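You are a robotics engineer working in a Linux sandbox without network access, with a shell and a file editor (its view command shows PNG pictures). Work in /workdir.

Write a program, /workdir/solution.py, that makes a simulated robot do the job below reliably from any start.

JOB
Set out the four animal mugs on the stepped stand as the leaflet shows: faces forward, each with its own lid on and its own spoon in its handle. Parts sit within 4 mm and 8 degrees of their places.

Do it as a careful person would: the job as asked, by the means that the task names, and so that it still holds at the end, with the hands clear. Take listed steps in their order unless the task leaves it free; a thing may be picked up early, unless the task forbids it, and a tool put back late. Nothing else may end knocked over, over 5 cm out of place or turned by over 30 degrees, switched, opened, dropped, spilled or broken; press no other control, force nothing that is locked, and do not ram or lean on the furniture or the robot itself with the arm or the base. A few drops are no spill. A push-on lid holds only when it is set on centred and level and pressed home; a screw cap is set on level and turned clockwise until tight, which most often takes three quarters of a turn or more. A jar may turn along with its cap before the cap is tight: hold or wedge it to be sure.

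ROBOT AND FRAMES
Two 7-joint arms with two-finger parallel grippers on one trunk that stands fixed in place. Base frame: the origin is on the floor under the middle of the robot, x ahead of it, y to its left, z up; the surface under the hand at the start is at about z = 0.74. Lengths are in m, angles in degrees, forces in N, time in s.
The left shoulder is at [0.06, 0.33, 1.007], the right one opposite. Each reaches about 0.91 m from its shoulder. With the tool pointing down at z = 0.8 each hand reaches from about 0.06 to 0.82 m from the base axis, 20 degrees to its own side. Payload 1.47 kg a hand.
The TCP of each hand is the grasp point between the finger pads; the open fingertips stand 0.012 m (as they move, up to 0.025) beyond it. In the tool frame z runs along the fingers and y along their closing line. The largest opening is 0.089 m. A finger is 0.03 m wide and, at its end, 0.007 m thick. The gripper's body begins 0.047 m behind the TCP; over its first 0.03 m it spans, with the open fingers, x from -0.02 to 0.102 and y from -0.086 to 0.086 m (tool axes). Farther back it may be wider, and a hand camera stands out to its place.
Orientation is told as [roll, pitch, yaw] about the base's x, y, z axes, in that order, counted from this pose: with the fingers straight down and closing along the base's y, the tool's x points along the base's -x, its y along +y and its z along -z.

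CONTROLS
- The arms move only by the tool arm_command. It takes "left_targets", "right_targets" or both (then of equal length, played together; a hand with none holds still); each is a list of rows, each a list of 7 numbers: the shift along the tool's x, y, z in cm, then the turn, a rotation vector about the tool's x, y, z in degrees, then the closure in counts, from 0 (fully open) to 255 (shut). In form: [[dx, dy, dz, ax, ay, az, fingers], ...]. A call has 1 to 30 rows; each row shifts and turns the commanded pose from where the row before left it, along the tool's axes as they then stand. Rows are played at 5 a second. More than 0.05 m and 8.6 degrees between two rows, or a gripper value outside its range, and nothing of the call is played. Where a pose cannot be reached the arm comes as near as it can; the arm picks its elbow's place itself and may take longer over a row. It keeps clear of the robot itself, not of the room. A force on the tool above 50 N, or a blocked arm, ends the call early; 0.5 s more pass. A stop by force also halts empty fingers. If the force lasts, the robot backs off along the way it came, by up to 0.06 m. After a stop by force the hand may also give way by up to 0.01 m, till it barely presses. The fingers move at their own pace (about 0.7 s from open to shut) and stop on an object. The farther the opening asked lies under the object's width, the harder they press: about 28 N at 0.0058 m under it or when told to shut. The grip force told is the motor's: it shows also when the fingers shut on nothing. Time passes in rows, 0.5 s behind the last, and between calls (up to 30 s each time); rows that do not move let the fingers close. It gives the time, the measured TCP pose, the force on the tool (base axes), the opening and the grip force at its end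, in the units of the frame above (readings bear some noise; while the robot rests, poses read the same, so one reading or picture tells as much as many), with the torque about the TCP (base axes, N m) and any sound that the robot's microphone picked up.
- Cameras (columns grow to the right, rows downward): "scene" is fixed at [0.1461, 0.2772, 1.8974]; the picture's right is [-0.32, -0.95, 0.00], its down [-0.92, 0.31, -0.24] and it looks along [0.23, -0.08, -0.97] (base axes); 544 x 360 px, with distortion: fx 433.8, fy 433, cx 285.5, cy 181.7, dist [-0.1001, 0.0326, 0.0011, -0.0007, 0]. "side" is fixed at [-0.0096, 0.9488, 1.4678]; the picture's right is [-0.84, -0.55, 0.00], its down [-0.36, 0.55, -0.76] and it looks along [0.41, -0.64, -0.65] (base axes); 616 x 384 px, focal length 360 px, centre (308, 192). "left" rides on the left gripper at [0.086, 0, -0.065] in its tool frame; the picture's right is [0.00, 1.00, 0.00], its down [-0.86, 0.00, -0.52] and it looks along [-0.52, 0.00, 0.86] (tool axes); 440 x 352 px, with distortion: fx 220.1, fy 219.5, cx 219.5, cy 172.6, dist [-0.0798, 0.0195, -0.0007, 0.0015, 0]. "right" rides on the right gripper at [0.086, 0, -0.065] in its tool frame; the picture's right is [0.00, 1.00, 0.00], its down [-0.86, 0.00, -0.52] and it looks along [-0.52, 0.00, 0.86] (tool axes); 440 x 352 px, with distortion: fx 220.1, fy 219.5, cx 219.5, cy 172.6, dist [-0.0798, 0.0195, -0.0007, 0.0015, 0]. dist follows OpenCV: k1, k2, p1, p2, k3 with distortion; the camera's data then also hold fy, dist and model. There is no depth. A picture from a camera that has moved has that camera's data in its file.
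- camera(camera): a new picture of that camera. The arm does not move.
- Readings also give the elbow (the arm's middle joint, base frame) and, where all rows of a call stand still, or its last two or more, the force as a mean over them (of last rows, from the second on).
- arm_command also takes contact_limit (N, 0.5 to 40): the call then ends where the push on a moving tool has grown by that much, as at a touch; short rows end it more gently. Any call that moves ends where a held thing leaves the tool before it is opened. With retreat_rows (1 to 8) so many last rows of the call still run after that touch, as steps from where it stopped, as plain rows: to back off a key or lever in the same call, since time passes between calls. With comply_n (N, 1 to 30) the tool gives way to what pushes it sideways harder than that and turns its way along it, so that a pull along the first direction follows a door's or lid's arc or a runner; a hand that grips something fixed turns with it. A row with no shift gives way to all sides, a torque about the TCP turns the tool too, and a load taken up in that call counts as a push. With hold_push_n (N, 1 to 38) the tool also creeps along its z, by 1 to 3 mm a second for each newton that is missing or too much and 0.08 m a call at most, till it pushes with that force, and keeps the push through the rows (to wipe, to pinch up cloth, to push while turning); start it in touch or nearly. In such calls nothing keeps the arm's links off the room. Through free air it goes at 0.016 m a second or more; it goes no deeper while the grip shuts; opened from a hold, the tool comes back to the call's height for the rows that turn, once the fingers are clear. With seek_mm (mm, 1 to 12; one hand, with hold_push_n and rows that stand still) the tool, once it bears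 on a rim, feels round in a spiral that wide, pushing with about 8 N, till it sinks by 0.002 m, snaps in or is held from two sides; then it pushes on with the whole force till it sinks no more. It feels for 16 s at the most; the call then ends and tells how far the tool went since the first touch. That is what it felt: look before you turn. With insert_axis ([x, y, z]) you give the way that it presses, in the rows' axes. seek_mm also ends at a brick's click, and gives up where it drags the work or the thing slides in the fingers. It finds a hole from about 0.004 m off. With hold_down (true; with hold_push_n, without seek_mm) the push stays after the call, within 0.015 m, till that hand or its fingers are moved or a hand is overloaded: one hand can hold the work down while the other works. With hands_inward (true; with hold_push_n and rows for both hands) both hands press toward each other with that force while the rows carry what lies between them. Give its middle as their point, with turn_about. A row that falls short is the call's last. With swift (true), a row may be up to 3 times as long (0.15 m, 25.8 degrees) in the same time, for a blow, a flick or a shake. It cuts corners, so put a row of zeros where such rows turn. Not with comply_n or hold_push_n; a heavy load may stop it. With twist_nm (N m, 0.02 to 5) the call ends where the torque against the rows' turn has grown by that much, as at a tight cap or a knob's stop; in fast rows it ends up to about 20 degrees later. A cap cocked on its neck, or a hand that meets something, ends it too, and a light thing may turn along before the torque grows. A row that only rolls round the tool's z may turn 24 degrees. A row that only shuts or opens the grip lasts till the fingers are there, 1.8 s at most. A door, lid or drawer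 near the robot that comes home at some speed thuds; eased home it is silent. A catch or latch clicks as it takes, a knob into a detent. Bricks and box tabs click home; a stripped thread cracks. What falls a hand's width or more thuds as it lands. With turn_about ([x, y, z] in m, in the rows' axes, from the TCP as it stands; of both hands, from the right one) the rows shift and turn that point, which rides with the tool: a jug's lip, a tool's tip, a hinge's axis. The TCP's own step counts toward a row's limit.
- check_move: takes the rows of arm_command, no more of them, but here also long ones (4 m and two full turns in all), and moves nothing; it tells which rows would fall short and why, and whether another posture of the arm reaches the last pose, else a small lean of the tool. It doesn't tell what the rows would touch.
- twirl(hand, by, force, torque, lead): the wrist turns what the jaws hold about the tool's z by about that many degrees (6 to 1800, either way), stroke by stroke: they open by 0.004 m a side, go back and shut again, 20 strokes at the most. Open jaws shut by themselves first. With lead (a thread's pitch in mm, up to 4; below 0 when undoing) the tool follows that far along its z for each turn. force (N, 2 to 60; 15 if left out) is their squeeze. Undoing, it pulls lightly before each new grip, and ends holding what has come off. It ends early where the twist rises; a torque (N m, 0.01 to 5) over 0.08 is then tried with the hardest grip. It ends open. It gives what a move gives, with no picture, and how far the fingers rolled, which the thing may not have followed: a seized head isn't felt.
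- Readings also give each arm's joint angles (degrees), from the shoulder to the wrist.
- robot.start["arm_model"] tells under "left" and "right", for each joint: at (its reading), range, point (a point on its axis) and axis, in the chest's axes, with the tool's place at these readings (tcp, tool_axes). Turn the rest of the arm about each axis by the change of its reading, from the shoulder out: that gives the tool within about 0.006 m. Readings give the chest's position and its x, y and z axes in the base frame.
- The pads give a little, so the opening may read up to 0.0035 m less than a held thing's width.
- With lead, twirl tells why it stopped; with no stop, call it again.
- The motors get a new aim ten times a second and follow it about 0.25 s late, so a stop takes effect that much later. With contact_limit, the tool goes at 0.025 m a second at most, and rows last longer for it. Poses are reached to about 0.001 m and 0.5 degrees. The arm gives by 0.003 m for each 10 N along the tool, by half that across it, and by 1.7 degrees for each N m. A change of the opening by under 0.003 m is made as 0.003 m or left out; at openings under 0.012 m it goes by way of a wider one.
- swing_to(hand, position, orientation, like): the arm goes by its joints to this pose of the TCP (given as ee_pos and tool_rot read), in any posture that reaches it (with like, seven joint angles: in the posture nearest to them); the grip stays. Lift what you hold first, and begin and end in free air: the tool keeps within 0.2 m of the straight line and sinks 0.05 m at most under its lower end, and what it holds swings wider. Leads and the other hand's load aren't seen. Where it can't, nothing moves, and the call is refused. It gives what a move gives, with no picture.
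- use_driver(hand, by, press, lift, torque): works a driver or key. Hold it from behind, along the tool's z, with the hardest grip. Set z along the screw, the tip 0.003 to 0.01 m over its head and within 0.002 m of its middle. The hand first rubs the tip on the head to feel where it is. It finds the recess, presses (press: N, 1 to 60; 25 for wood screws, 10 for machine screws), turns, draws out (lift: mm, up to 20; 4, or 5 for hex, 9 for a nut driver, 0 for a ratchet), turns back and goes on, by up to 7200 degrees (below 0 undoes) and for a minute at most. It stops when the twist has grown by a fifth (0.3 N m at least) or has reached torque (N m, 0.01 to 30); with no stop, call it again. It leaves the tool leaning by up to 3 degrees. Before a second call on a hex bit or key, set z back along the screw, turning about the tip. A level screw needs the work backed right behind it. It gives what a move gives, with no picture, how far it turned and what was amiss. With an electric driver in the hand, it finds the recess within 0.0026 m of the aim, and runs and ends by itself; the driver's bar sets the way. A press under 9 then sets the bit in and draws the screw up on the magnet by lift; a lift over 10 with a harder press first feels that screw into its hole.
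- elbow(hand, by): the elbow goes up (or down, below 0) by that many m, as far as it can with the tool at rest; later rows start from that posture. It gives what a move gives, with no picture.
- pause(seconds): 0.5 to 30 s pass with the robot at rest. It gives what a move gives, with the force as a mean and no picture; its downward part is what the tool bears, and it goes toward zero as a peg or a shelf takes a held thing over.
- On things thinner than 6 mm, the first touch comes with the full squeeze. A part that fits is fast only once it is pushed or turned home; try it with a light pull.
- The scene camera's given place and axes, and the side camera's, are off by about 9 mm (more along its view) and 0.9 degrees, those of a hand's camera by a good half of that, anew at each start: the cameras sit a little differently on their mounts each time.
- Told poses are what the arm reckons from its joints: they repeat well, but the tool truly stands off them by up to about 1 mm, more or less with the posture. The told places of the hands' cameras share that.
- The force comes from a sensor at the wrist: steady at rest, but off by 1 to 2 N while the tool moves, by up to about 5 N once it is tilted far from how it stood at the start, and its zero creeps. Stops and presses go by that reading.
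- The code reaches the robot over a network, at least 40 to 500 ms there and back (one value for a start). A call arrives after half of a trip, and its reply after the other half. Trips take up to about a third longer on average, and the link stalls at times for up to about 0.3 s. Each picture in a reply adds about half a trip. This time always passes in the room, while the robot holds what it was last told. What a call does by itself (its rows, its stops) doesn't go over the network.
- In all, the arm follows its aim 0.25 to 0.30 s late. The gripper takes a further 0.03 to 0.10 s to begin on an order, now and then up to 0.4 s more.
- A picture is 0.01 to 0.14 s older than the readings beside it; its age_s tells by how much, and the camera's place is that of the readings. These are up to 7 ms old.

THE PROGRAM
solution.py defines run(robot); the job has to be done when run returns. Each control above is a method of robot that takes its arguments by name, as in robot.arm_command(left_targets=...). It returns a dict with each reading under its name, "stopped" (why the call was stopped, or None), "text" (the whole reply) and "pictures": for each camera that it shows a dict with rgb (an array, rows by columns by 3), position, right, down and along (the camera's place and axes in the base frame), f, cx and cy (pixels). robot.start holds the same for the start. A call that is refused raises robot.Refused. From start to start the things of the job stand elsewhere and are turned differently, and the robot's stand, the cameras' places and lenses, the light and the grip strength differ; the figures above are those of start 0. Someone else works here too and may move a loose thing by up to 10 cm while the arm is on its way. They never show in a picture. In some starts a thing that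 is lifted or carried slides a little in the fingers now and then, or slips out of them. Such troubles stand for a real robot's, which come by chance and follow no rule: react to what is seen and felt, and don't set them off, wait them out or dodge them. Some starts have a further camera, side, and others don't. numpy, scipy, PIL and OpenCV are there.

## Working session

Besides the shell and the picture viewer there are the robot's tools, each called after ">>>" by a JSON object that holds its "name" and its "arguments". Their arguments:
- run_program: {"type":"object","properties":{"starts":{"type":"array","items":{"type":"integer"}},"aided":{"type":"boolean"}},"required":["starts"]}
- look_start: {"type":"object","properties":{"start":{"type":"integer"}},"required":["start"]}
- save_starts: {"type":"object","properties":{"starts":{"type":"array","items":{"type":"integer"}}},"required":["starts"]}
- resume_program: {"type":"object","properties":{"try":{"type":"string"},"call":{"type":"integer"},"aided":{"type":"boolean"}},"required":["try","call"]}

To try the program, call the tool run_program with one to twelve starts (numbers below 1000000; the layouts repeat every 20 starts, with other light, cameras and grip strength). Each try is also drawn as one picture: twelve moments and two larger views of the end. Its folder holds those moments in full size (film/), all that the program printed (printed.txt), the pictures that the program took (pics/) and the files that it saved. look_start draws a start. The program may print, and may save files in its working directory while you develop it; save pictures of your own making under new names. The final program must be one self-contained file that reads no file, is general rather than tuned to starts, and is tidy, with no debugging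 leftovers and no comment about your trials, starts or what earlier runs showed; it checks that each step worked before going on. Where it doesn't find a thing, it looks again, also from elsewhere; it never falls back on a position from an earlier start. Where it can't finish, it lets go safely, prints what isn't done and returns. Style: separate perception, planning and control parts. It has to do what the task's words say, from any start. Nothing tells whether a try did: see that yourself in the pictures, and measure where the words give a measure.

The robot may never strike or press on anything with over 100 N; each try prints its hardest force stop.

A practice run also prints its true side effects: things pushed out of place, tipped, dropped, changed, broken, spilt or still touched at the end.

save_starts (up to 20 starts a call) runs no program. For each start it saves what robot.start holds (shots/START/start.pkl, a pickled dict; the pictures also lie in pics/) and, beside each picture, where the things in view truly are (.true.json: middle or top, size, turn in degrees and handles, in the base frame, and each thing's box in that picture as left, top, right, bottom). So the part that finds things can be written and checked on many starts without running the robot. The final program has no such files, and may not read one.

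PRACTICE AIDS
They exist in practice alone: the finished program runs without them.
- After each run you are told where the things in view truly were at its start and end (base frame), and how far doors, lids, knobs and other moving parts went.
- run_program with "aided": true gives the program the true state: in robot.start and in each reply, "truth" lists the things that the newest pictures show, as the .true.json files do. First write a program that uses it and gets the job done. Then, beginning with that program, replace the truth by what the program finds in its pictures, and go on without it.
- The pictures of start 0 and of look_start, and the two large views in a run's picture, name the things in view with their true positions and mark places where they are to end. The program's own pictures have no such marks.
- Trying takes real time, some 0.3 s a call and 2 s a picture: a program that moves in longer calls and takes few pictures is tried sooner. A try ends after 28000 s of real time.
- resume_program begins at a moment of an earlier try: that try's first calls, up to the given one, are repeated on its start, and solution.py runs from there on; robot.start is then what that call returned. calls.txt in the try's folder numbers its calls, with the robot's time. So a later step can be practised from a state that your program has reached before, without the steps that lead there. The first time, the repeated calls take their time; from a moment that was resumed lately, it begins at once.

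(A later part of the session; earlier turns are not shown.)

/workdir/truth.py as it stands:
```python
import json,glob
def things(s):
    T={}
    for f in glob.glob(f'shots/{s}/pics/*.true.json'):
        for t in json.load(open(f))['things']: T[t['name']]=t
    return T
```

View /workdir/v/all0.png

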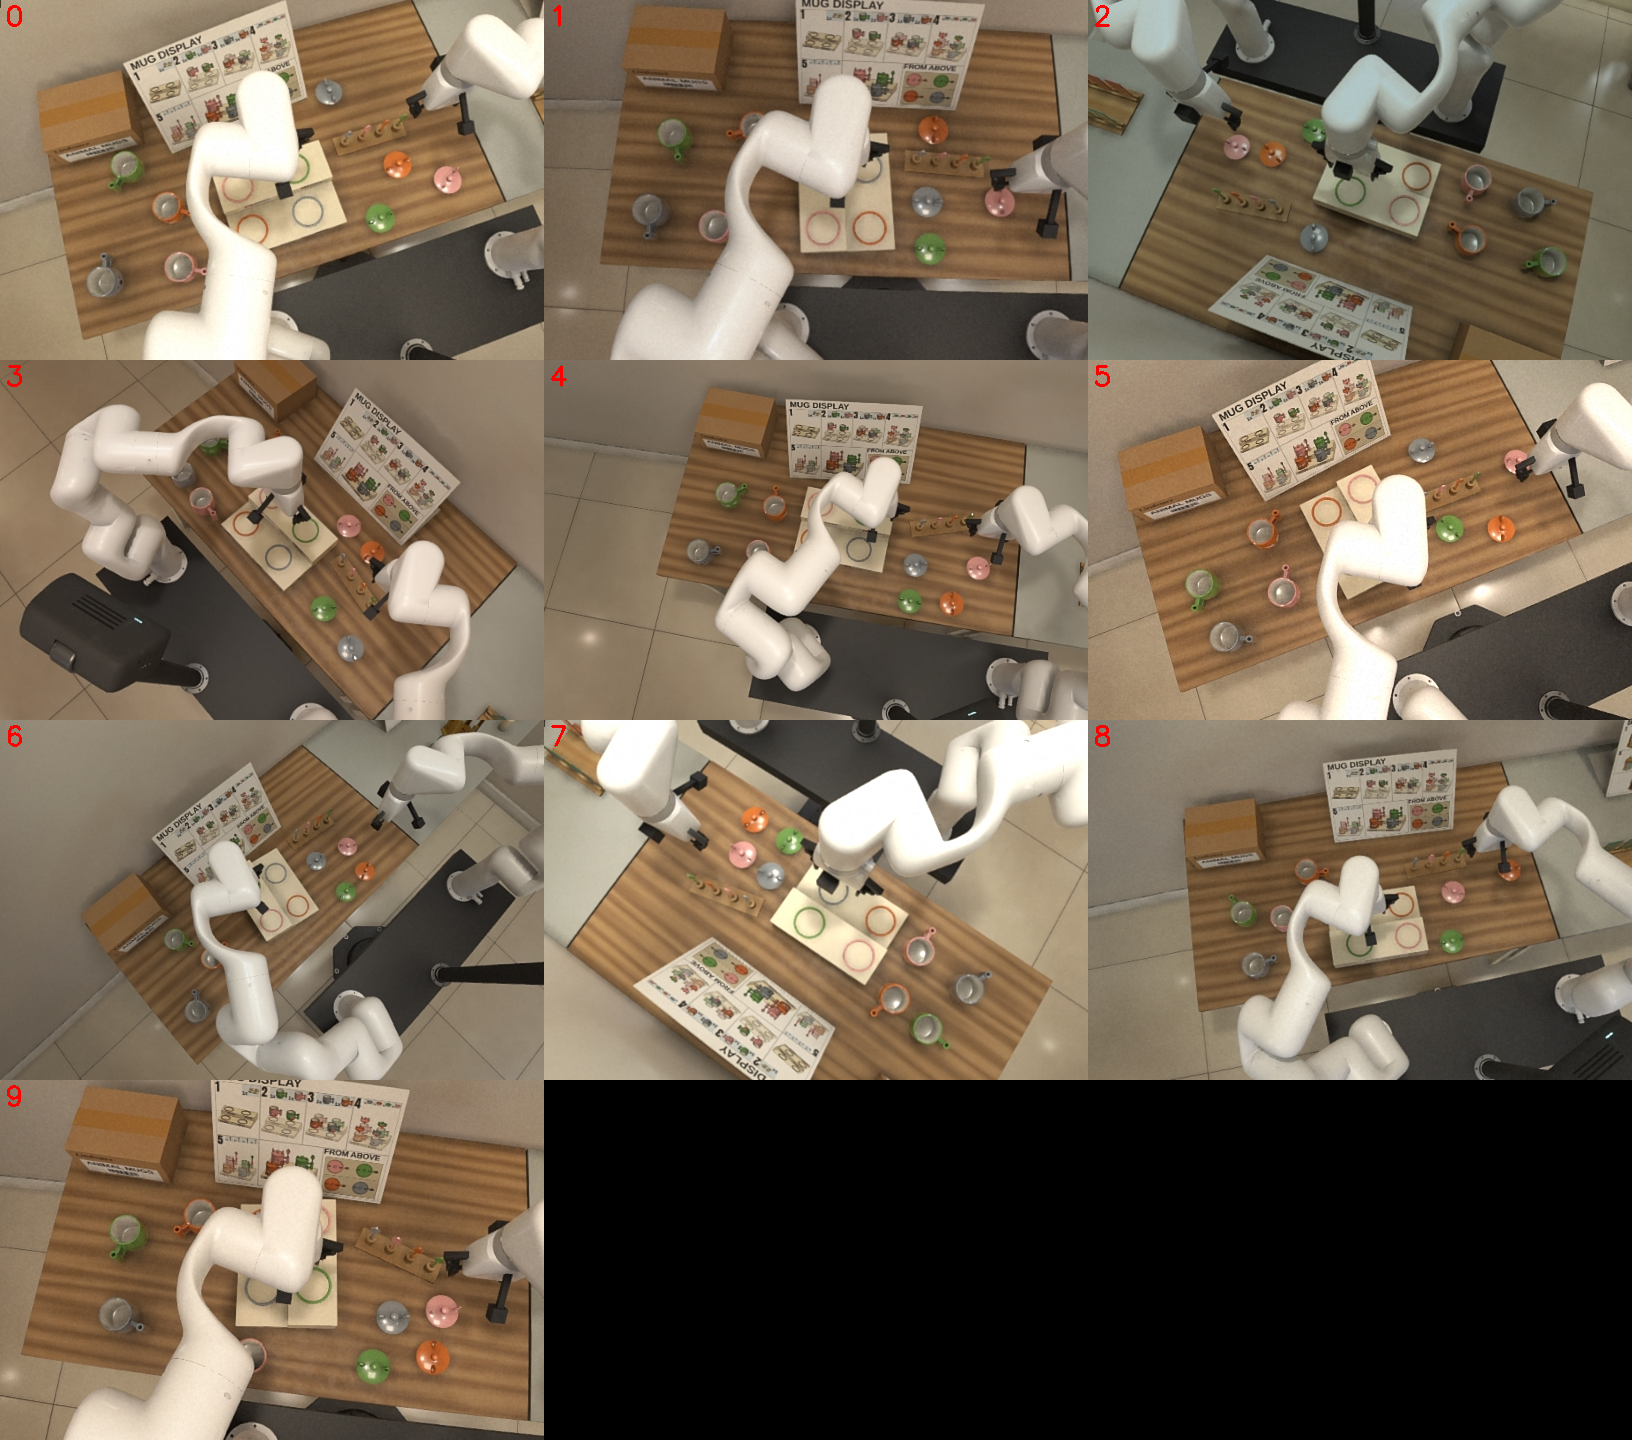

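View /workdir/v/all1.png

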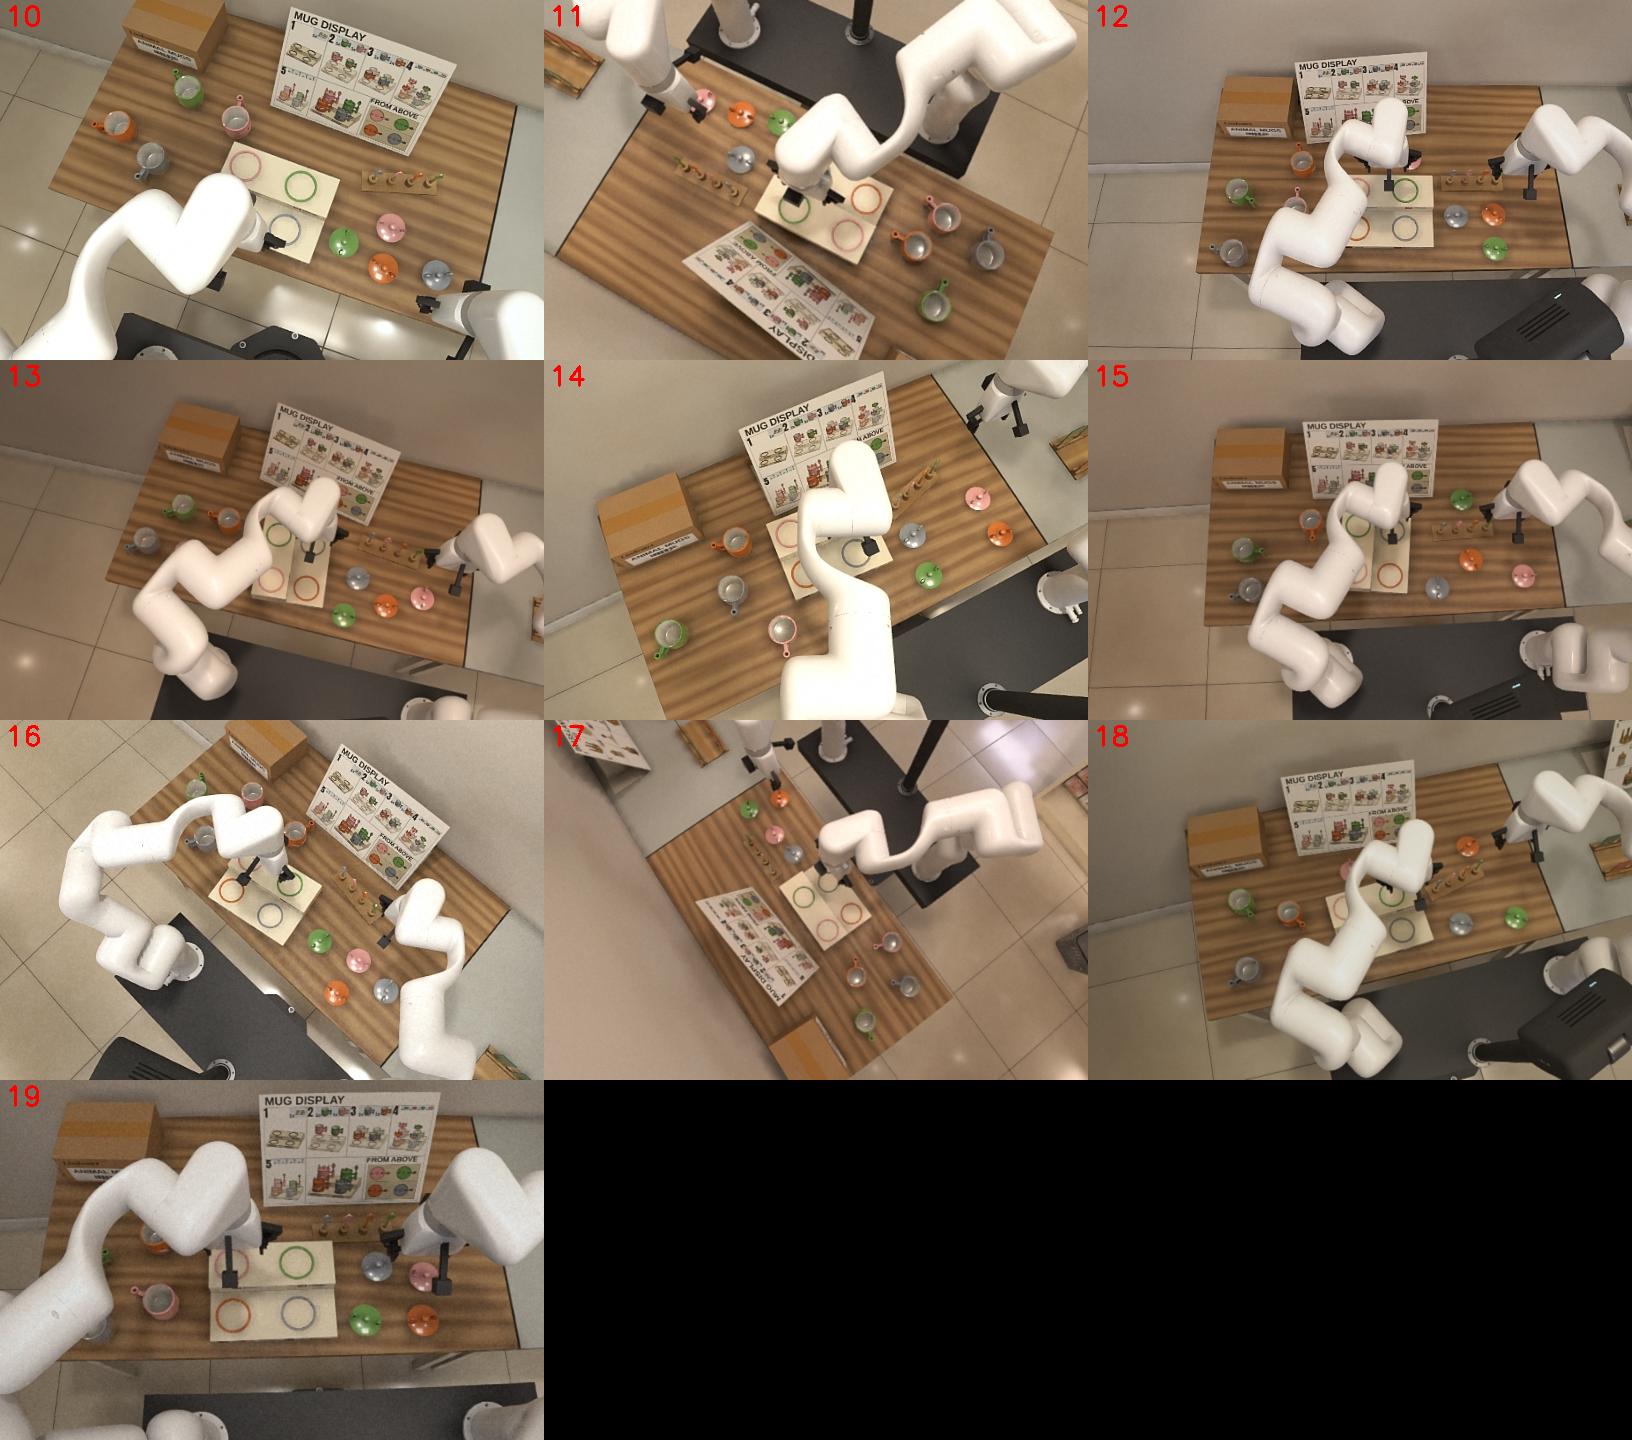

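```bash
cd /workdir; python3 -c "
from truth import *
import pickle,numpy as np
for s in range(20):
    T=things(s); d=pickle.load(open(f'shots/{s}/start.pkl','rb'))
    f=lambda n: ('%5.2f,%5.2f,%4d'%(*T[n]['centre'][:2],T[n]['yaw'])) if n in T else '      -         '
    print('%2d'%s,'st',f('stepped mug stand'),'lf',f('mug display leaflet'),'bl',f('spoon block'),'z',T['spoon block']['foot_top_z'][0], d['pictures']['left']['rgb'].shape, d['pictures']['left']['f'],d['pictures']['right']['f'],d['pictures']['scene']['rgb'].shape, 'side' in d['pictures'], [n for n in T if not any(k in n for k in ['mug','lid','spoon'])])
    print('    mugs',*[f(a+' mug') for a in ['bunny','frog','fox','koala']],sep=' | ')
    print('    lids',*[f(a+' lid') for a in ['bunny','frog','fox','koala']],sep=' | ')
"

```

```text
 0 st  0.39, 0.21, -89 lf  0.73, 0.26, -84 bl  0.49,-0.09, -90 z 0.74 (352, 440, 3) 220.1 220.1 (360, 544, 3) True []
    mugs |  0.29, 0.49,-118 |  0.59, 0.59, 134 |  0.45, 0.48,-123 |  0.33, 0.70, -18
    lids |  0.30,-0.25, 124 |  0.26,-0.03, -83 |  0.39,-0.13, -82 |  0.66,-0.03,-176
 1 st  0.40, 0.19,   4 lf  0.74, 0.11, -90 bl  0.49,-0.07, -93 z 0.74 (352, 440, 3) 220.1 220.1 (360, 544, 3) True []
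    mugs |  0.29, 0.49,-119 |  0.51, 0.62,-161 |  0.55, 0.44, 109 |  0.32, 0.67,-174
    lids |  0.39,-0.21,   0 |  0.27,-0.03, -90 |  0.58,-0.04,  -3 |  0.39,-0.02, -90
 2 st  0.38, 0.20, -92 lf  0.77, 0.18, -90 bl  0.55,-0.12, -82 z 0.74 (352, 440, 3) 220.1 220.1 (360, 544, 3) True []
    mugs |  0.31, 0.46,  -7 |  0.46, 0.69, -66 |  0.45, 0.47,-110 |  0.30, 0.63, 108
    lids |  0.40,-0.24, -95 |  0.28,-0.03, -92 |  0.39,-0.12,-117 |  0.58, 0.08,-161
 3 st  0.39, 0.16, -90 lf  0.75, 0.07, -92 bl  0.45,-0.12,-101 z 0.74 (352, 440, 3) 220.1 220.1 (360, 544, 3) True []
    mugs |  0.27, 0.39, -94 |  0.44, 0.54, -53 |  0.58, 0.39,  39 |  0.29, 0.54,  64
    lids |  0.57, 0.03, -43 |  0.32,-0.11, -35 |  0.56,-0.09,  -5 |  0.30,-0.25,-117
 4 st  0.45, 0.26, -92 lf  0.73, 0.28, -84 bl  0.53,-0.07, -73 z 0.74 (352, 440, 3) 220.1 220.1 (360, 544, 3) True []
    mugs |  0.31, 0.50,-129 |  0.51, 0.65, -57 |  0.50, 0.50,   7 |  0.29, 0.69, -75
    lids |  0.40,-0.20, 112 |  0.25, 0.01, -94 |  0.27,-0.13,-172 |  0.37, 0.00, -76
 5 st  0.53, 0.31,-174 lf       -          bl  0.55, 0.04, -90 z 0.74 (352, 440, 3) 220.1 220.1 (360, 544, 3) True []
    mugs |  0.45, 0.55, -26 |  0.52, 0.76, 151 |  0.62, 0.54, -55 |  0.38, 0.71,-116
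    lids |  0.56,-0.20,-110 |  0.45, 0.07,-158 |  0.39,-0.07, -20 |  0.70, 0.05,  91
 6 st  0.56, 0.24, -11 lf  0.85, 0.23, -91 bl  0.65,-0.05, -99 z 0.74 (352, 440, 3) 220.1 220.1 (360, 544, 3) True []
    mugs |  0.38, 0.52,-110 |  0.66, 0.61,-148 |  0.53, 0.55, -85 |  0.44, 0.71, -36
    lids |  0.50,-0.11,-130 |  0.37, 0.03, -89 |  0.38,-0.09, -69 |  0.54, 0.02, -98
 7 st  0.43, 0.26, -90 lf  0.78, 0.20, -92 bl  0.56,-0.04, -77 z 0.74 (352, 440, 3) 220.1 220.1 (360, 544, 3) True []
    mugs |  0.38, 0.48,-179 |  0.56, 0.62,  83 |  0.55, 0.49, -23 |  0.39, 0.65, 159
    lids |  0.44,-0.07, -92 |  0.33, 0.01,  -4 |  0.33,-0.11, 164 |  0.44, 0.03, -79
 8 st  0.41, 0.25,  88 lf  0.81, 0.11, -94 bl  0.58, 0.01, -89 z 0.74 (352, 440, 3) 220.1 220.1 (360, 544, 3) True []
    mugs |  0.47, 0.52,-118 |  0.54, 0.67,  27 |  0.62, 0.42,-105 |  0.35, 0.63, -82
    lids |  0.47,-0.03,-126 |  0.31, 0.02, -88 |  0.51,-0.24, -90 |  0.62, 0.25,  78
 9 st  0.49, 0.31,-174 lf  0.78, 0.30, -91 bl  0.55, 0.04,-109 z 0.74 (352, 440, 3) 220.1 220.1 (360, 544, 3) True []
    mugs |  0.27, 0.38,  83 |  0.50, 0.69, 166 |  0.56, 0.53, 134 |  0.31, 0.65,-109
    lids |  0.42,-0.07, -75 |  0.28, 0.08, -93 |  0.31,-0.06,-178 |  0.40, 0.04, -83
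10 st  0.56, 0.20, -92 lf       -          bl  0.73,-0.11, -74 z 0.74 (352, 440, 3) 220.1 220.1 (360, 544, 3) True []
    mugs |  0.75, 0.37,  10 |  0.79, 0.54,  55 |  0.61, 0.68, 110 |  0.55, 0.54, 171
    lids |  0.60,-0.12, -91 |  0.52,-0.01, 179 |  0.49,-0.13,-111 |  0.52,-0.27, 113
11 st  0.41, 0.15, -90 lf  0.68, 0.18,-100 bl  0.51,-0.16, -89 z 0.74 (352, 440, 3) 220.1 220.1 (360, 544, 3) True []
    mugs |  0.31, 0.44,-112 |  0.51, 0.52,-176 |  0.41, 0.40, -91 |  0.34, 0.59,-159
    lids |  0.32,-0.30, 146 |  0.27,-0.07, -88 |  0.30,-0.18, -85 |  0.42,-0.11, -87
12 st  0.38, 0.20, -91 lf  0.76, 0.27, -85 bl  0.49,-0.09, -90 z 0.74 (352, 440, 3) 220.1 220.1 (360, 544, 3) True []
    mugs |  0.40, 0.49,  -4 |  0.44, 0.67,-127 |  0.56, 0.48,  13 |  0.25, 0.69,  78
    lids |  0.58, 0.12,  85 |  0.26,-0.14,  80 |  0.38,-0.15,-130 |  0.37,-0.03, -79
13 st  0.46, 0.16,   5 lf  0.78, 0.13,-102 bl  0.57,-0.15, -97 z 0.74 (352, 440, 3) 220.1 220.1 (360, 544, 3) True []
    mugs |  0.38, 0.48,-103 |  0.53, 0.58, 126 |  0.53, 0.42,  88 |  0.39, 0.66, 132
    lids |  0.43,-0.28,  -4 |  0.32,-0.04, -89 |  0.38,-0.17, -86 |  0.45,-0.06, 108
14 st  0.48, 0.20, -94 lf  0.73, 0.10, -90 bl  0.53,-0.10, -73 z 0.74 (352, 440, 3) 220.1 220.1 (360, 544, 3) True ['teal glass pane']
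    mugs |  0.30, 0.43, 165 |  0.42, 0.71, 131 |  0.60, 0.46,  77 |  0.46, 0.51, 164
    lids |  0.42,-0.27, -81 |  0.28,-0.01, -74 |  0.29,-0.27, -98 |  0.40,-0.03, -74
15 st  0.43, 0.18,  -7 lf  0.71, 0.17, -92 bl  0.48,-0.12, -88 z 0.74 (352, 440, 3) 220.1 220.1 (360, 544, 3) True []
    mugs |  0.32, 0.40,-124 |  0.43, 0.60,-100 |  0.51, 0.39,-175 |  0.29, 0.60, 109
    lids |  0.30,-0.31,  85 |  0.59,-0.13, 111 |  0.37,-0.14,  30 |  0.28,-0.02, 177
16 st  0.40, 0.30, -80 lf  0.81, 0.19, -90 bl  0.61, 0.07,-100 z 0.74 (352, 440, 3) 220.1 220.1 (360, 544, 3) True []
    mugs |  0.61, 0.57,-175 |  0.52, 0.73,  31 |  0.63, 0.36, -18 |  0.38, 0.58, 151
    lids |  0.45,-0.08, -76 |  0.41, 0.06, -10 |  0.32,-0.09, -79 |  0.43,-0.20,  18
17 st  0.48, 0.21, -90 lf  0.77, 0.20, -85 bl  0.59,-0.09, -88 z 0.74 (352, 440, 3) 220.1 220.1 (360, 544, 3) True []
    mugs |  0.39, 0.48, -20 |  0.63, 0.67,  73 |  0.55, 0.49,-123 |  0.43, 0.64, -50
    lids |  0.49,-0.14,-101 |  0.52,-0.30,-109 |  0.38,-0.27,-126 |  0.47,-0.03, -77
18 st  0.38, 0.20, -87 lf       -          bl  0.46,-0.08, -78 z 0.74 (352, 440, 3) 220.1 220.1 (360, 544, 3) True []
    mugs |  0.32, 0.46, -99 |  0.53, 0.62,-155 |  0.45, 0.47,-146 |  0.30, 0.66, 121
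    lids |  0.58, 0.25,  -3 |  0.28,-0.24,  52 |  0.57,-0.17, 112 |  0.31,-0.06,  67
19 st  0.40, 0.16, -89 lf  0.74,-0.03, -89 bl  0.56,-0.05, -89 z 0.74 (352, 440, 3) 220.1 220.1 (360, 544, 3) True []
    mugs |  0.38, 0.44,  69 |  0.46, 0.60, -50 |  0.56, 0.43, -44 |  0.32, 0.60,  84
    lids |  0.43,-0.22,-104 |  0.33,-0.06,-111 |  0.32,-0.20,  99 |  0.46,-0.10, -73
```

>>> {"name": "look_start", "arguments": {"start": 8}}

```text
t: 0.0
left_ee_pos: [0.3648, 0.2857, 1.1014]
left_tool_rot: [0.1, 0.1, 0.1]
left_wrist_force: [0.0, 0.0, 0.0]
left_ft_torque: [0.0, 0.0, 0.0]
left_grip_width: 0.0887
left_grasp_force: 0.1
left_joint angles: [65.9, -44.8, -35.7, 122.8, -24.4, 95.6, -143.5]
left_elbow: [0.0159, 0.503, 1.2449]
right_ee_pos: [0.4939, -0.0895, 1.0333]
right_tool_rot: [0.0, 0.0, 0.0]
right_wrist_force: [0.0, 0.0, 0.0]
right_ft_torque: [0.0, 0.0, 0.0]
right_grip_width: 0.0887
right_grasp_force: 0.1
right_joint angles: [14.8, 3.4, 14.6, 102.1, -0.9, 74.6, -150.4]
right_elbow: [0.1233, -0.3, 1.2959]
chest position: [0.0, 0.0, 1.0071]
chest axes: [[1.0, 0.0004, 0.0], [-0.0004, 1.0, 0.0], [0.0, 0.0, 1.0]]
pictures: runs/002_start8/pics/000_scene.png, runs/002_start8/pics/000_right.png, runs/002_start8/pics/000_left.png, runs/002_start8/pics/000_side.png
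```

View /workdir/runs/002_start8/pics/000_side.png

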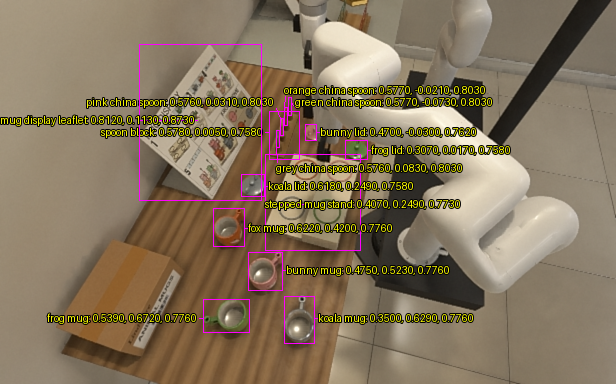

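```bash
cd /workdir; grep -h -A0 -o '{"name": "teal[^}]*}' shots/14/pics/*.true.json; python3 -c "
import cv2,numpy as np
ims=[]
for s in [14,10,5,18]:
    im=cv2.imread(f'shots/{s}/pics/000_side.png'); im=cv2.resize(im,(800,500)); cv2.putText(im,str(s),(5,25),0,0.9,(0,0,255),2); ims.append(im)
cv2.imwrite(f'v/a.png',np.vstack([np.hstack(ims[i*2:i*2+2]) for i in range(2)]))
"
```

```text
{"name": "teal glass pane", "centre": [0.455, -0.645, 0.794], "size": [0.054, 0.003, 0.093], "yaw": -90.0, "tilt": 0, "foot_top_z": [0.748, 0.841]}
--
{"name": "teal glass pane", "centre": [0.455, -0.645, 0.794], "size": [0.054, 0.003, 0.093], "yaw": -90.0, "tilt": 0, "foot_top_z": [0.748, 0.841]}
--
{"name": "teal glass pane", "centre": [0.455, -0.645, 0.794], "size": [0.054, 0.003, 0.093], "yaw": -90.0, "tilt": 0, "foot_top_z": [0.748, 0.841], "box": [514, 64, 542, 87]}
--
{"name": "teal glass pane", "centre": [0.455, -0.645, 0.794], "size": [0.054, 0.003, 0.093], "yaw": -90.0, "tilt": 0, "foot_top_z": [0.748, 0.841]}
```

View /workdir/v/a.png

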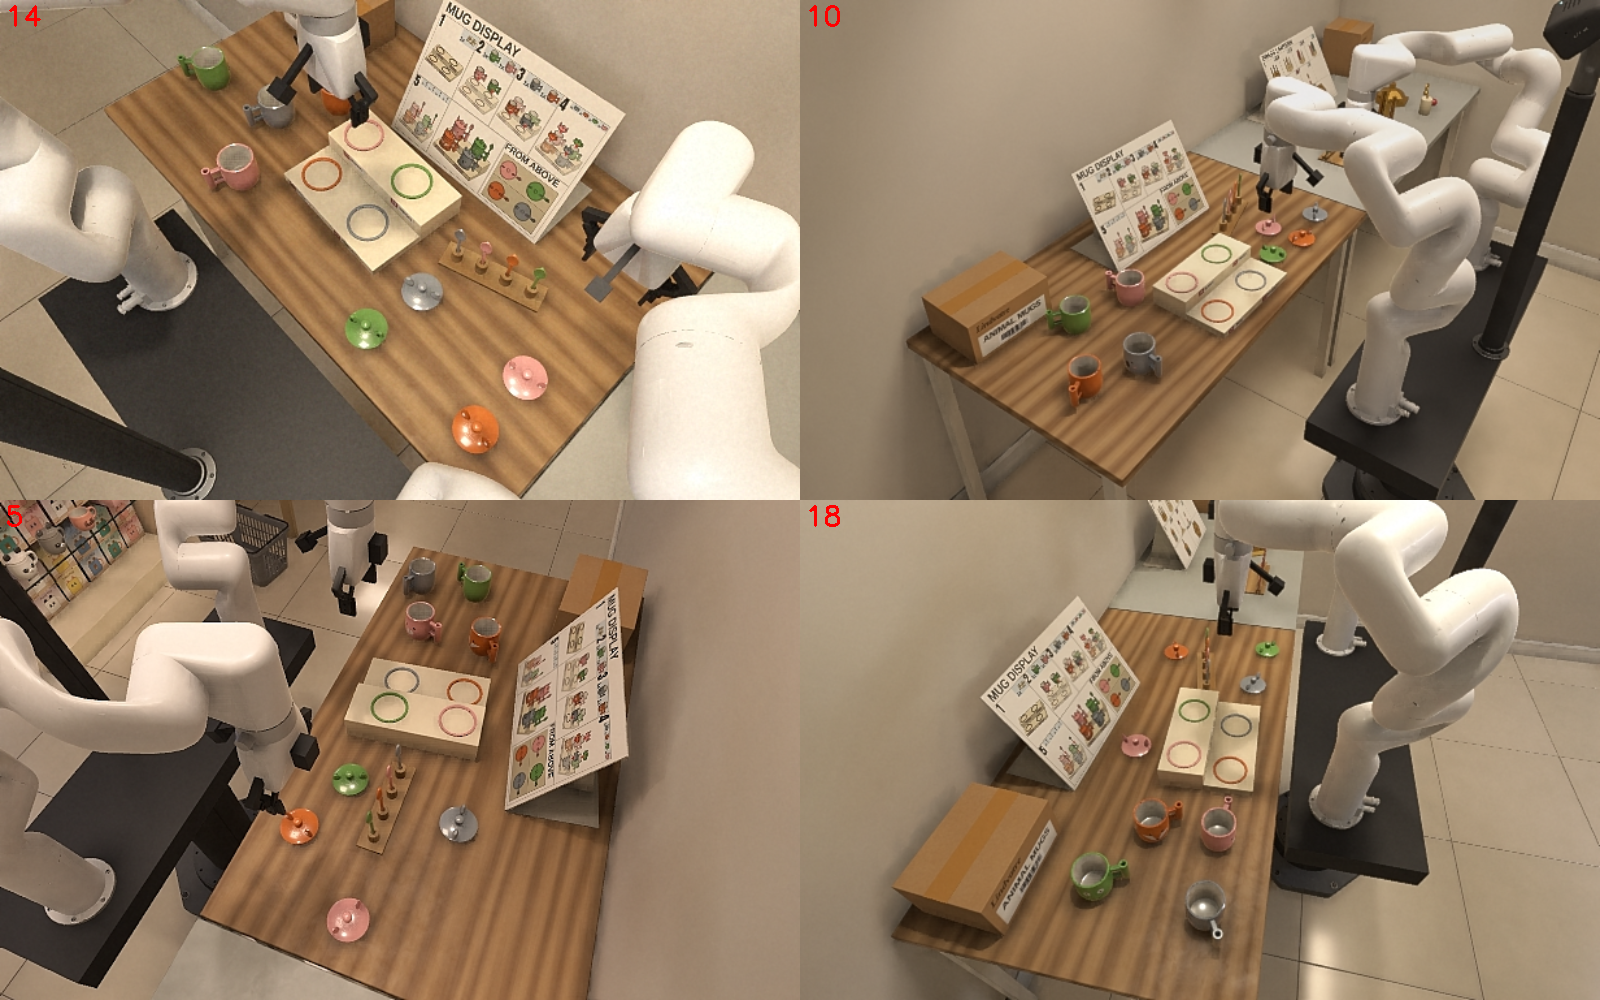

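```bash
cd /workdir; cat > explore_base.py <<'E'
import numpy as np, pickle, time, math
from scipy.spatial.transform import Rotation as Rot
R0=np.diag([-1.,1.,-1.])
def rpy(r,p,y): return Rot.from_euler('xyz',[r,p,y],degrees=True).as_matrix()@R0
def torpy(R): return Rot.from_matrix(R@R0).as_euler('xyz',degrees=True)
CAM=np.array([0.086,0,-0.065]); ALONG=np.array([-0.516,0,0.8566])
class X:
    def __init__(s,robot):
        s.r=robot; s.last=robot.start; s.g={'left':0,'right':0}; s.log=[]
    def pose(s,h): return np.array(s.last[h+'_ee_pos']),rpy(*s.last[h+'_tool_rot'])
    def rows(s,h,p,R,g=None,step=0.045,astep=8.0):
        p0,Ra=s.pose(h); g=s.g[h] if g is None else g
        rv=Rot.from_matrix(Ra.T@R).as_rotvec()
        n=max(1,int(math.ceil(max(np.linalg.norm(np.array(p)-p0)/step,np.degrees(np.linalg.norm(rv))/astep))))
        out=[];Rc=Ra
        for i in range(n):
            out.append([*(Rc.T@(np.array(p)-p0)/n*100),*np.degrees(rv/n),g]); Rc=Rc@Rot.from_rotvec(rv/n).as_matrix()
        return [[float(v) for v in r] for r in out]
    def move(s,h,p,R,g=None,step=0.045,astep=8.0,**k):
        rows=s.rows(h,p,R,g,step,astep)
        if g is not None: s.g[h]=g
        for i in range(0,len(rows),30):
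            t=time.time(); s.last=s.r.arm_command(**{h+'_targets':rows[i:i+30]},**k)
        q,Q=s.pose(h)
        print('move',h,np.round(p,3),np.round(torpy(R)),'err',np.round((q-p)*1000,1),round(np.degrees(np.linalg.norm(Rot.from_matrix(Q.T@R).as_rotvec())),2),'t',s.last['t'],s.last['stopped'],list(s.last.get('pictures',{})),round(time.time()-t,1),s.last[h+'_joint angles'])
        return s.last
    def snap(s,h,tag):
        r=s.r.camera(camera=h); s.last=r
        s.log.append((tag,h,{k:v for k,v in r.items()})); return r
    def view(s,h,target,R,d,tag):
        p=np.array(target)-R@(CAM+ALONG*d); s.move(h,p,R); s.snap(h,tag)
    def save(s): pickle.dump(s.log,open('log.pkl','wb'))
E
cat explore_base.py > solution.py; cat >> solution.py <<'E'
def run(robot):
    x=X(robot)
    print(robot.start.keys()); print(dir(robot))
    T={t['name']:t for t in robot.start['truth']}
    r=x.move('left',[0.42,0.25,1.08],rpy(0,0,0)); print(r.keys()); print(r['text'])
    r=x.snap('left','a'); print(r.keys()); print(r['text'])
    rows=x.rows('left',[0.95,0.25,0.8],rpy(0,0,0)); r=robot.check_move(left_targets=rows); print(r)
    # leaflet
    L=T['mug display leaflet']; c=np.array(L['centre']); a=np.radians(L['yaw']); u=np.array([np.cos(a),np.sin(a),0]); n=np.array([-np.sin(a),np.cos(a),0])
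    for du,dz in [(-0.12,0.07),(0,0.07),(0.13,0.07),(0.13,-0.05),(0,-0.05),(-0.12,-0.05)]:
        t=c+u*du+np.array([0,0,dz])+n*dz*0.6
        x.view('left',t,rpy(0,-22,6),0.19,f'leaf{du}_{dz}')
    x.move('left',[0.42,0.45,1.05],rpy(0,0,0))
    for m in ['fox','bunny','koala','frog']:
        c=np.array(T[m+' mug']['centre']); 
        x.view('left',c+[0,0,0.02],rpy(0,0,0),0.2,m+'mug')
    x.move('left',[0.35,0.5,1.05],rpy(0,0,0))
    for m in ['fox','bunny','frog','koala']:
        c=np.array(T[m+' lid']['centre']); 
        x.move('right',[c[0]+0.01,c[1],0.95],rpy(0,0,0))
        x.view('right',c,rpy(0,0,0),0.155,m+'lid')
        x.move('right',[c[0]+0.01,c[1],0.95],rpy(0,0,0))
    c=np.array(T['spoon block']['centre'])
    x.view('right',c+[0,0,0.06],rpy(0,-20,0),0.2,'spoons')
    x.view('right',c+[0,0,0.08],rpy(0,0,0),0.17,'spoons2')
    x.save()
E
```

```text
(no output)
```

>>> {"name": "run_program", "arguments": {"starts": [0], "aided": true}}

```text
start 0: the program crashed; ended at 1 s after 2 calls; force stops 0; side effects: none; picture: runs/003_start0/film.png
truly, at the start (base frame, m): stepped mug stand middle [0.39, 0.209, 0.773], turned -89.0 degrees; bunny mug middle [0.286, 0.487, 0.776], turned -118.0 degrees; bunny lid middle [0.303, -0.253, 0.762], turned 124.0 degrees; pink china spoon middle [0.489, -0.064, 0.803], turned -90.0 degrees; frog mug middle [0.587, 0.589, 0.776], turned 134.0 degrees; frog lid middle [0.262, -0.033, 0.758], turned -83.0 degrees; green china spoon middle [0.489, -0.168, 0.803], turned -90.0 degrees; fox mug middle [0.445, 0.481, 0.776], turned -123.0 degrees; fox lid middle [0.387, -0.134, 0.758], turned -82.0 degrees; orange china spoon middle [0.489, -0.116, 0.803], turned -90.0 degrees; koala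 mug middle [0.333, 0.696, 0.776], turned -18.0 degrees; koala lid middle [0.655, -0.025, 0.758], turned -176.0 degrees; grey china spoon middle [0.489, -0.012, 0.803], turned -90.0 degrees; spoon block middle [0.49, -0.09, 0.758], turned -90.0 degrees; mug display leaflet middle [0.734, 0.259, 0.873], turned -84.0 degrees
truly, at the end (base frame, m): stepped mug stand middle [0.39, 0.209, 0.773], turned -89.0 degrees; bunny mug middle [0.286, 0.487, 0.776], turned -118.0 degrees; bunny lid middle [0.303, -0.253, 0.762], turned 124.0 degrees; pink china spoon middle [0.489, -0.064, 0.803], turned -90.0 degrees; frog mug middle [0.587, 0.589, 0.776], turned 134.0 degrees; frog lid middle [0.262, -0.033, 0.758], turned -83.0 degrees; green china spoon middle [0.489, -0.168, 0.803], turned -90.0 degrees; fox mug middle [0.445, 0.481, 0.776], turned -123.0 degrees; fox lid middle [0.387, -0.134, 0.758], turned -82.0 degrees; orange china spoon middle [0.489, -0.116, 0.803], turned -90.0 degrees; koala mug middle [0.333, 0.696, 0.776], turned -18.0 degrees; koala lid middle [0.655, -0.025, 0.758], turned -176.0 degrees; grey china spoon middle [0.489, -0.012, 0.803], turned -90.0 degrees; spoon block middle [0.49, -0.09, 0.758], turned -90.0 degrees; mug display leaflet middle [0.734, 0.259, 0.873], turned -84.0 degrees
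', '__doc__', '__eq__', '__firstlineno__', '__format__', '__ge__', '__getattr__', '__getattribute__', '__getstate__', '__gt__', '__hash__', '__init__', '__init_subclass__', '__le__', '__lt__', '__module__', '__ne__', '__new__', '__reduce__', '__reduce_ex__', '__repr__', '__setattr__', '__sizeof__', '__static_attributes__', '__str__', '__subclasshook__', '__weakref__', '_answer', '_n', 'start']
move left [0.42 0.25 1.08] [0. 0. 0.] err [ 0.4 -0.1  0.2] 0.14 t 0.8 None [] 0.5 [35.1, -22.5, -18.2, 119.3, -6.8, 82.3, -160.8]
dict_keys(['stopped', 'text', 't', 'left_ee_pos', 'left_tool_rot', 'left_wrist_force', 'left_ft_torque', 'left_grip_width', 'left_grasp_force', 'left_joint angles', 'left_elbow', 'right_ee_pos', 'right_tool_rot', 'right_wrist_force', 'right_ft_torque', 'right_grip_width', 'right_grasp_force', 'right_joint angles', 'right_elbow', "left joints allow a turn about the tool's z of", 'chest position', 'chest axes', 'truth', 'pictures'])
t: 0.8
left_ee_pos: [0.4204, 0.2499, 1.0802]
left_tool_rot: [-0.1, 0.1, 0.0]
left_wrist_force: [0.9, 0.1, -0.1]
left_ft_torque: [-0.01, 0.13, 0.0]
left_grip_width: 0.0889
left_grasp_force: 0.1
left_joint angles: [35.1, -22.5, -18.2, 119.3, -6.8, 82.3, -160.8]
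left_elbow: [0.0151, 0.3808, 1.2969]
right_ee_pos: [0.432, -0.166, 1.0338]
right_tool_rot: [0.0, 0.0, 0.0]
right_wrist_force: [0.3, -0.2, -0.1]
right_ft_torque: [0.03, 0.04, -0.01]
right_grip_width: 0.0889
right_grasp_force: 0.2
right_joint angles: [82.7, -23.5, -49.8, 119.9, -18.2, 76.5, -140.3]
right_elbow: [0.089, -0.4201, 1.289]
left joints allow a turn about the tool's z of: [20.0, -360.0]
chest position: [0.0001, -0.0001, 1.007]
chest axes: [[1.0, 0.0, -0.0001], [0.0, 1.0, 0.0], [0.0001, 0.0, 1.0]]
dict_keys(['stopped', 'text', 'taken', 'truth', 'pictures'])
taken
Traceback (most recent call last):
  File "solution.py", line 39, in run
    rows=x.rows('left',[0.95,0.25,0.8],rpy(0,0,0)); r=robot.check_move(left_targets=rows); print(r)
  File "solution.py", line 12, in rows
    p0,Ra=s.pose(h); g=s.g[h] if g is None else g
          ~~~~~~^^^
  File "solution.py", line 10, in pose
    def pose(s,h): return np.array(s.last[h+'_ee_pos']),rpy(*s.last[h+'_tool_rot'])
                                   ~~~~~~^^^^^^^^^^^^^
KeyError: 'left_ee_pos'
```

```bash
cd /workdir; sed -i "s/r=s.r.camera(camera=h); s.last=r/r=s.r.camera(camera=h)/; s/s.log.append((tag,h,{k:v for k,v in r.items()})); return r/s.log.append((tag,h,dict(r),dict(s.last))); return r/" explore_base.py solution.py; sed -i "s/print(robot.start.keys()); print(dir(robot))/pass/; s/; print(r.keys()); print(r\['text'\])//" solution.py
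```

```text
(no output)
```

>>> {"name": "run_program", "arguments": {"starts": [0], "aided": true}}

```text
start 0: the program ran to its end; ended at 52 s after 45 calls; force stops 0; side effects: none; picture: runs/004_start0/film.png
truly, at the start (base frame, m): stepped mug stand middle [0.39, 0.209, 0.773], turned -89.0 degrees; bunny mug middle [0.286, 0.487, 0.776], turned -118.0 degrees; bunny lid middle [0.303, -0.253, 0.762], turned 124.0 degrees; pink china spoon middle [0.489, -0.064, 0.803], turned -90.0 degrees; frog mug middle [0.587, 0.589, 0.776], turned 134.0 degrees; frog lid middle [0.262, -0.033, 0.758], turned -83.0 degrees; green china spoon middle [0.489, -0.168, 0.803], turned -90.0 degrees; fox mug middle [0.445, 0.481, 0.776], turned -123.0 degrees; fox lid middle [0.387, -0.134, 0.758], turned -82.0 degrees; orange china spoon middle [0.489, -0.116, 0.803], turned -90.0 degrees; koala mug middle [0.333, 0.696, 0.776], turned -18.0 degrees; koala lid middle [0.655, -0.025, 0.758], turned -176.0 degrees; grey china spoon middle [0.489, -0.012, 0.803], turned -90.0 degrees; spoon block middle [0.49, -0.09, 0.758], turned -90.0 degrees; mug display leaflet middle [0.734, 0.259, 0.873], turned -84.0 degrees
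truly, at the end (base frame, m): stepped mug stand middle [0.39, 0.209, 0.773], turned -89.0 degrees; bunny mug middle [0.286, 0.487, 0.776], turned -118.0 degrees; bunny lid middle [0.303, -0.253, 0.762], turned 124.0 degrees; pink china spoon middle [0.489, -0.064, 0.803], turned -90.0 degrees; frog mug middle [0.587, 0.589, 0.776], turned 134.0 degrees; frog lid middle [0.262, -0.033, 0.758], turned -83.0 degrees; green china spoon middle [0.489, -0.168, 0.803], turned -90.0 degrees; fox mug middle [0.445, 0.481, 0.776], turned -123.0 degrees; fox lid middle [0.387, -0.134, 0.758], turned -82.0 degrees; orange china spoon middle [0.489, -0.116, 0.803], turned -90.0 degrees; koala mug middle [0.333, 0.696, 0.776], turned -18.0 degrees; koala lid middle [0.655, -0.025, 0.758], turned -176.0 degrees; grey china spoon middle [0.489, -0.012, 0.803], turned -90.0 degrees; spoon block middle [0.49, -0.09, 0.758], turned -90.0 degrees; mug display leaflet middle [0.734, 0.259, 0.873], turned -84.0 degrees
 -47.1, 69.2, -165.5]
move left [0.269 0.487 0.902] [0. 0. 0.] err [ 0.4  0.  -0. ] 0.41 t 20.7 None [] 0.6 [-147.1, 78.7, 123.0, 156.3, -55.5, 91.6, -166.7]
move left [0.316 0.696 0.902] [0. 0. 0.] err [ -8.7 -42.7  -0.1] 0.46 t 22.9 None [] 1.0 [-112.5, 117.9, 129.7, 127.8, -91.8, 137.3, -175.3]
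move left [0.57  0.589 0.902] [0. 0. 0.] err [-1.7  1.  -0.3] 0.22 t 25.8 None [] 1.2 [-77.6, 92.3, 113.2, 91.9, -91.6, 113.5, -166.5]
move left [0.35 0.5  1.05] [0. 0. 0.] err [ 1.  -1.7 -1. ] 0.36 t 28.6 None [] 1.2 [-98.5, 89.3, 138.2, 121.9, -59.2, 128.8, -145.4]
move right [ 0.397 -0.134  0.95 ] [0. 0. 0.] err [-0.5 -0.6  0.3] 0.1 t 29.9 None [] 0.7 [82.6, -21.8, -48.1, 134.0, -18.3, 62.3, -134.6]
move right [ 0.393 -0.134  0.826] [0. 0. 0.] err [ 0.5  0.2 -0.1] 0.32 t 31.1 None [] 0.6 [91.2, -2.8, -61.1, 144.7, -3.8, 37.0, -146.9]
move right [ 0.397 -0.134  0.95 ] [0. 0. 0.] err [-0.2 -0.1 -0.2] 0.36 t 32.4 None [] 0.6 [84.4, -23.0, -49.7, 134.3, -19.7, 62.1, -133.5]
move right [ 0.313 -0.253  0.95 ] [0. 0. 0.] err [-0.7  0.9  0.9] 0.5 t 33.8 None [] 0.6 [63.9, -55.0, -38.1, 153.4, -31.3, 76.6, -132.6]
move right [ 0.309 -0.253  0.83 ] [0. 0. 0.] err [-0.4 -1.4 -0.1] 0.85 t 35.0 None [] 0.8 [64.2, -42.2, -53.8, 165.4, -43.5, 52.7, -130.7]
move right [ 0.313 -0.253  0.95 ] [0. 0. 0.] err [-1.   0.5 -0.2] 0.42 t 36.3 None [] 0.5 [63.9, -55.2, -38.1, 153.6, -31.6, 76.6, -132.5]
move right [ 0.272 -0.033  0.95 ] [0. 0. 0.] err [ 0.8 -0.2  0. ] 0.14 t 37.9 None [] 0.7 [87.7, -22.3, -30.7, 138.8, -12.7, 61.3, -114.9]
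move right [ 0.268 -0.033  0.826] [0. 0. 0.] err [ 0.1 -0.3  0.1] 0.22 t 39.1 None [] 0.5 [88.9, -7.1, -34.6, 149.7, -6.5, 36.4, -120.3]
move right [ 0.272 -0.033  0.95 ] [0. 0. 0.] err [-0.7 -0.3  0. ] 0.4 t 40.4 None [] 0.6 [87.5, -22.8, -30.4, 139.3, -12.7, 60.9, -114.8]
move right [ 0.665 -0.025  0.95 ] [0. 0. 0.] err [-0.3  0.6  1. ] 0.36 t 43.6 None [] 1.3 [43.2, 52.5, -37.3, 48.2, 28.5, 86.4, -163.5]
move right [ 0.661 -0.025  0.826] [0. 0. 0.] err [ 0.8 -1.  -1.9] 0.3 t 45.6 None [] 0.8 [47.8, 55.4, -36.0, 66.0, 31.3, 67.7, -167.8]
move right [ 0.665 -0.025  0.95 ] [0. 0. 0.] err [-0.1  0.2  1.9] 0.14 t 47.1 None [] 0.6 [43.2, 52.3, -37.6, 48.5, 29.0, 86.2, -164.0]
move right [ 0.437 -0.09   0.912] [  0. -20.   0.] err [ 0.3  0.1 -0.3] 0.22 t 49.8 None [] 1.2 [89.7, -14.8, -52.9, 140.5, -39.4, 38.5, -114.6]
move right [ 0.488 -0.09   0.919] [0. 0. 0.] err [-0.9 -0.4  0.6] 0.14 t 52.0 None [] 0.8 [91.5, 15.4, -66.4, 116.7, 16.7, 58.0, -163.0]
```

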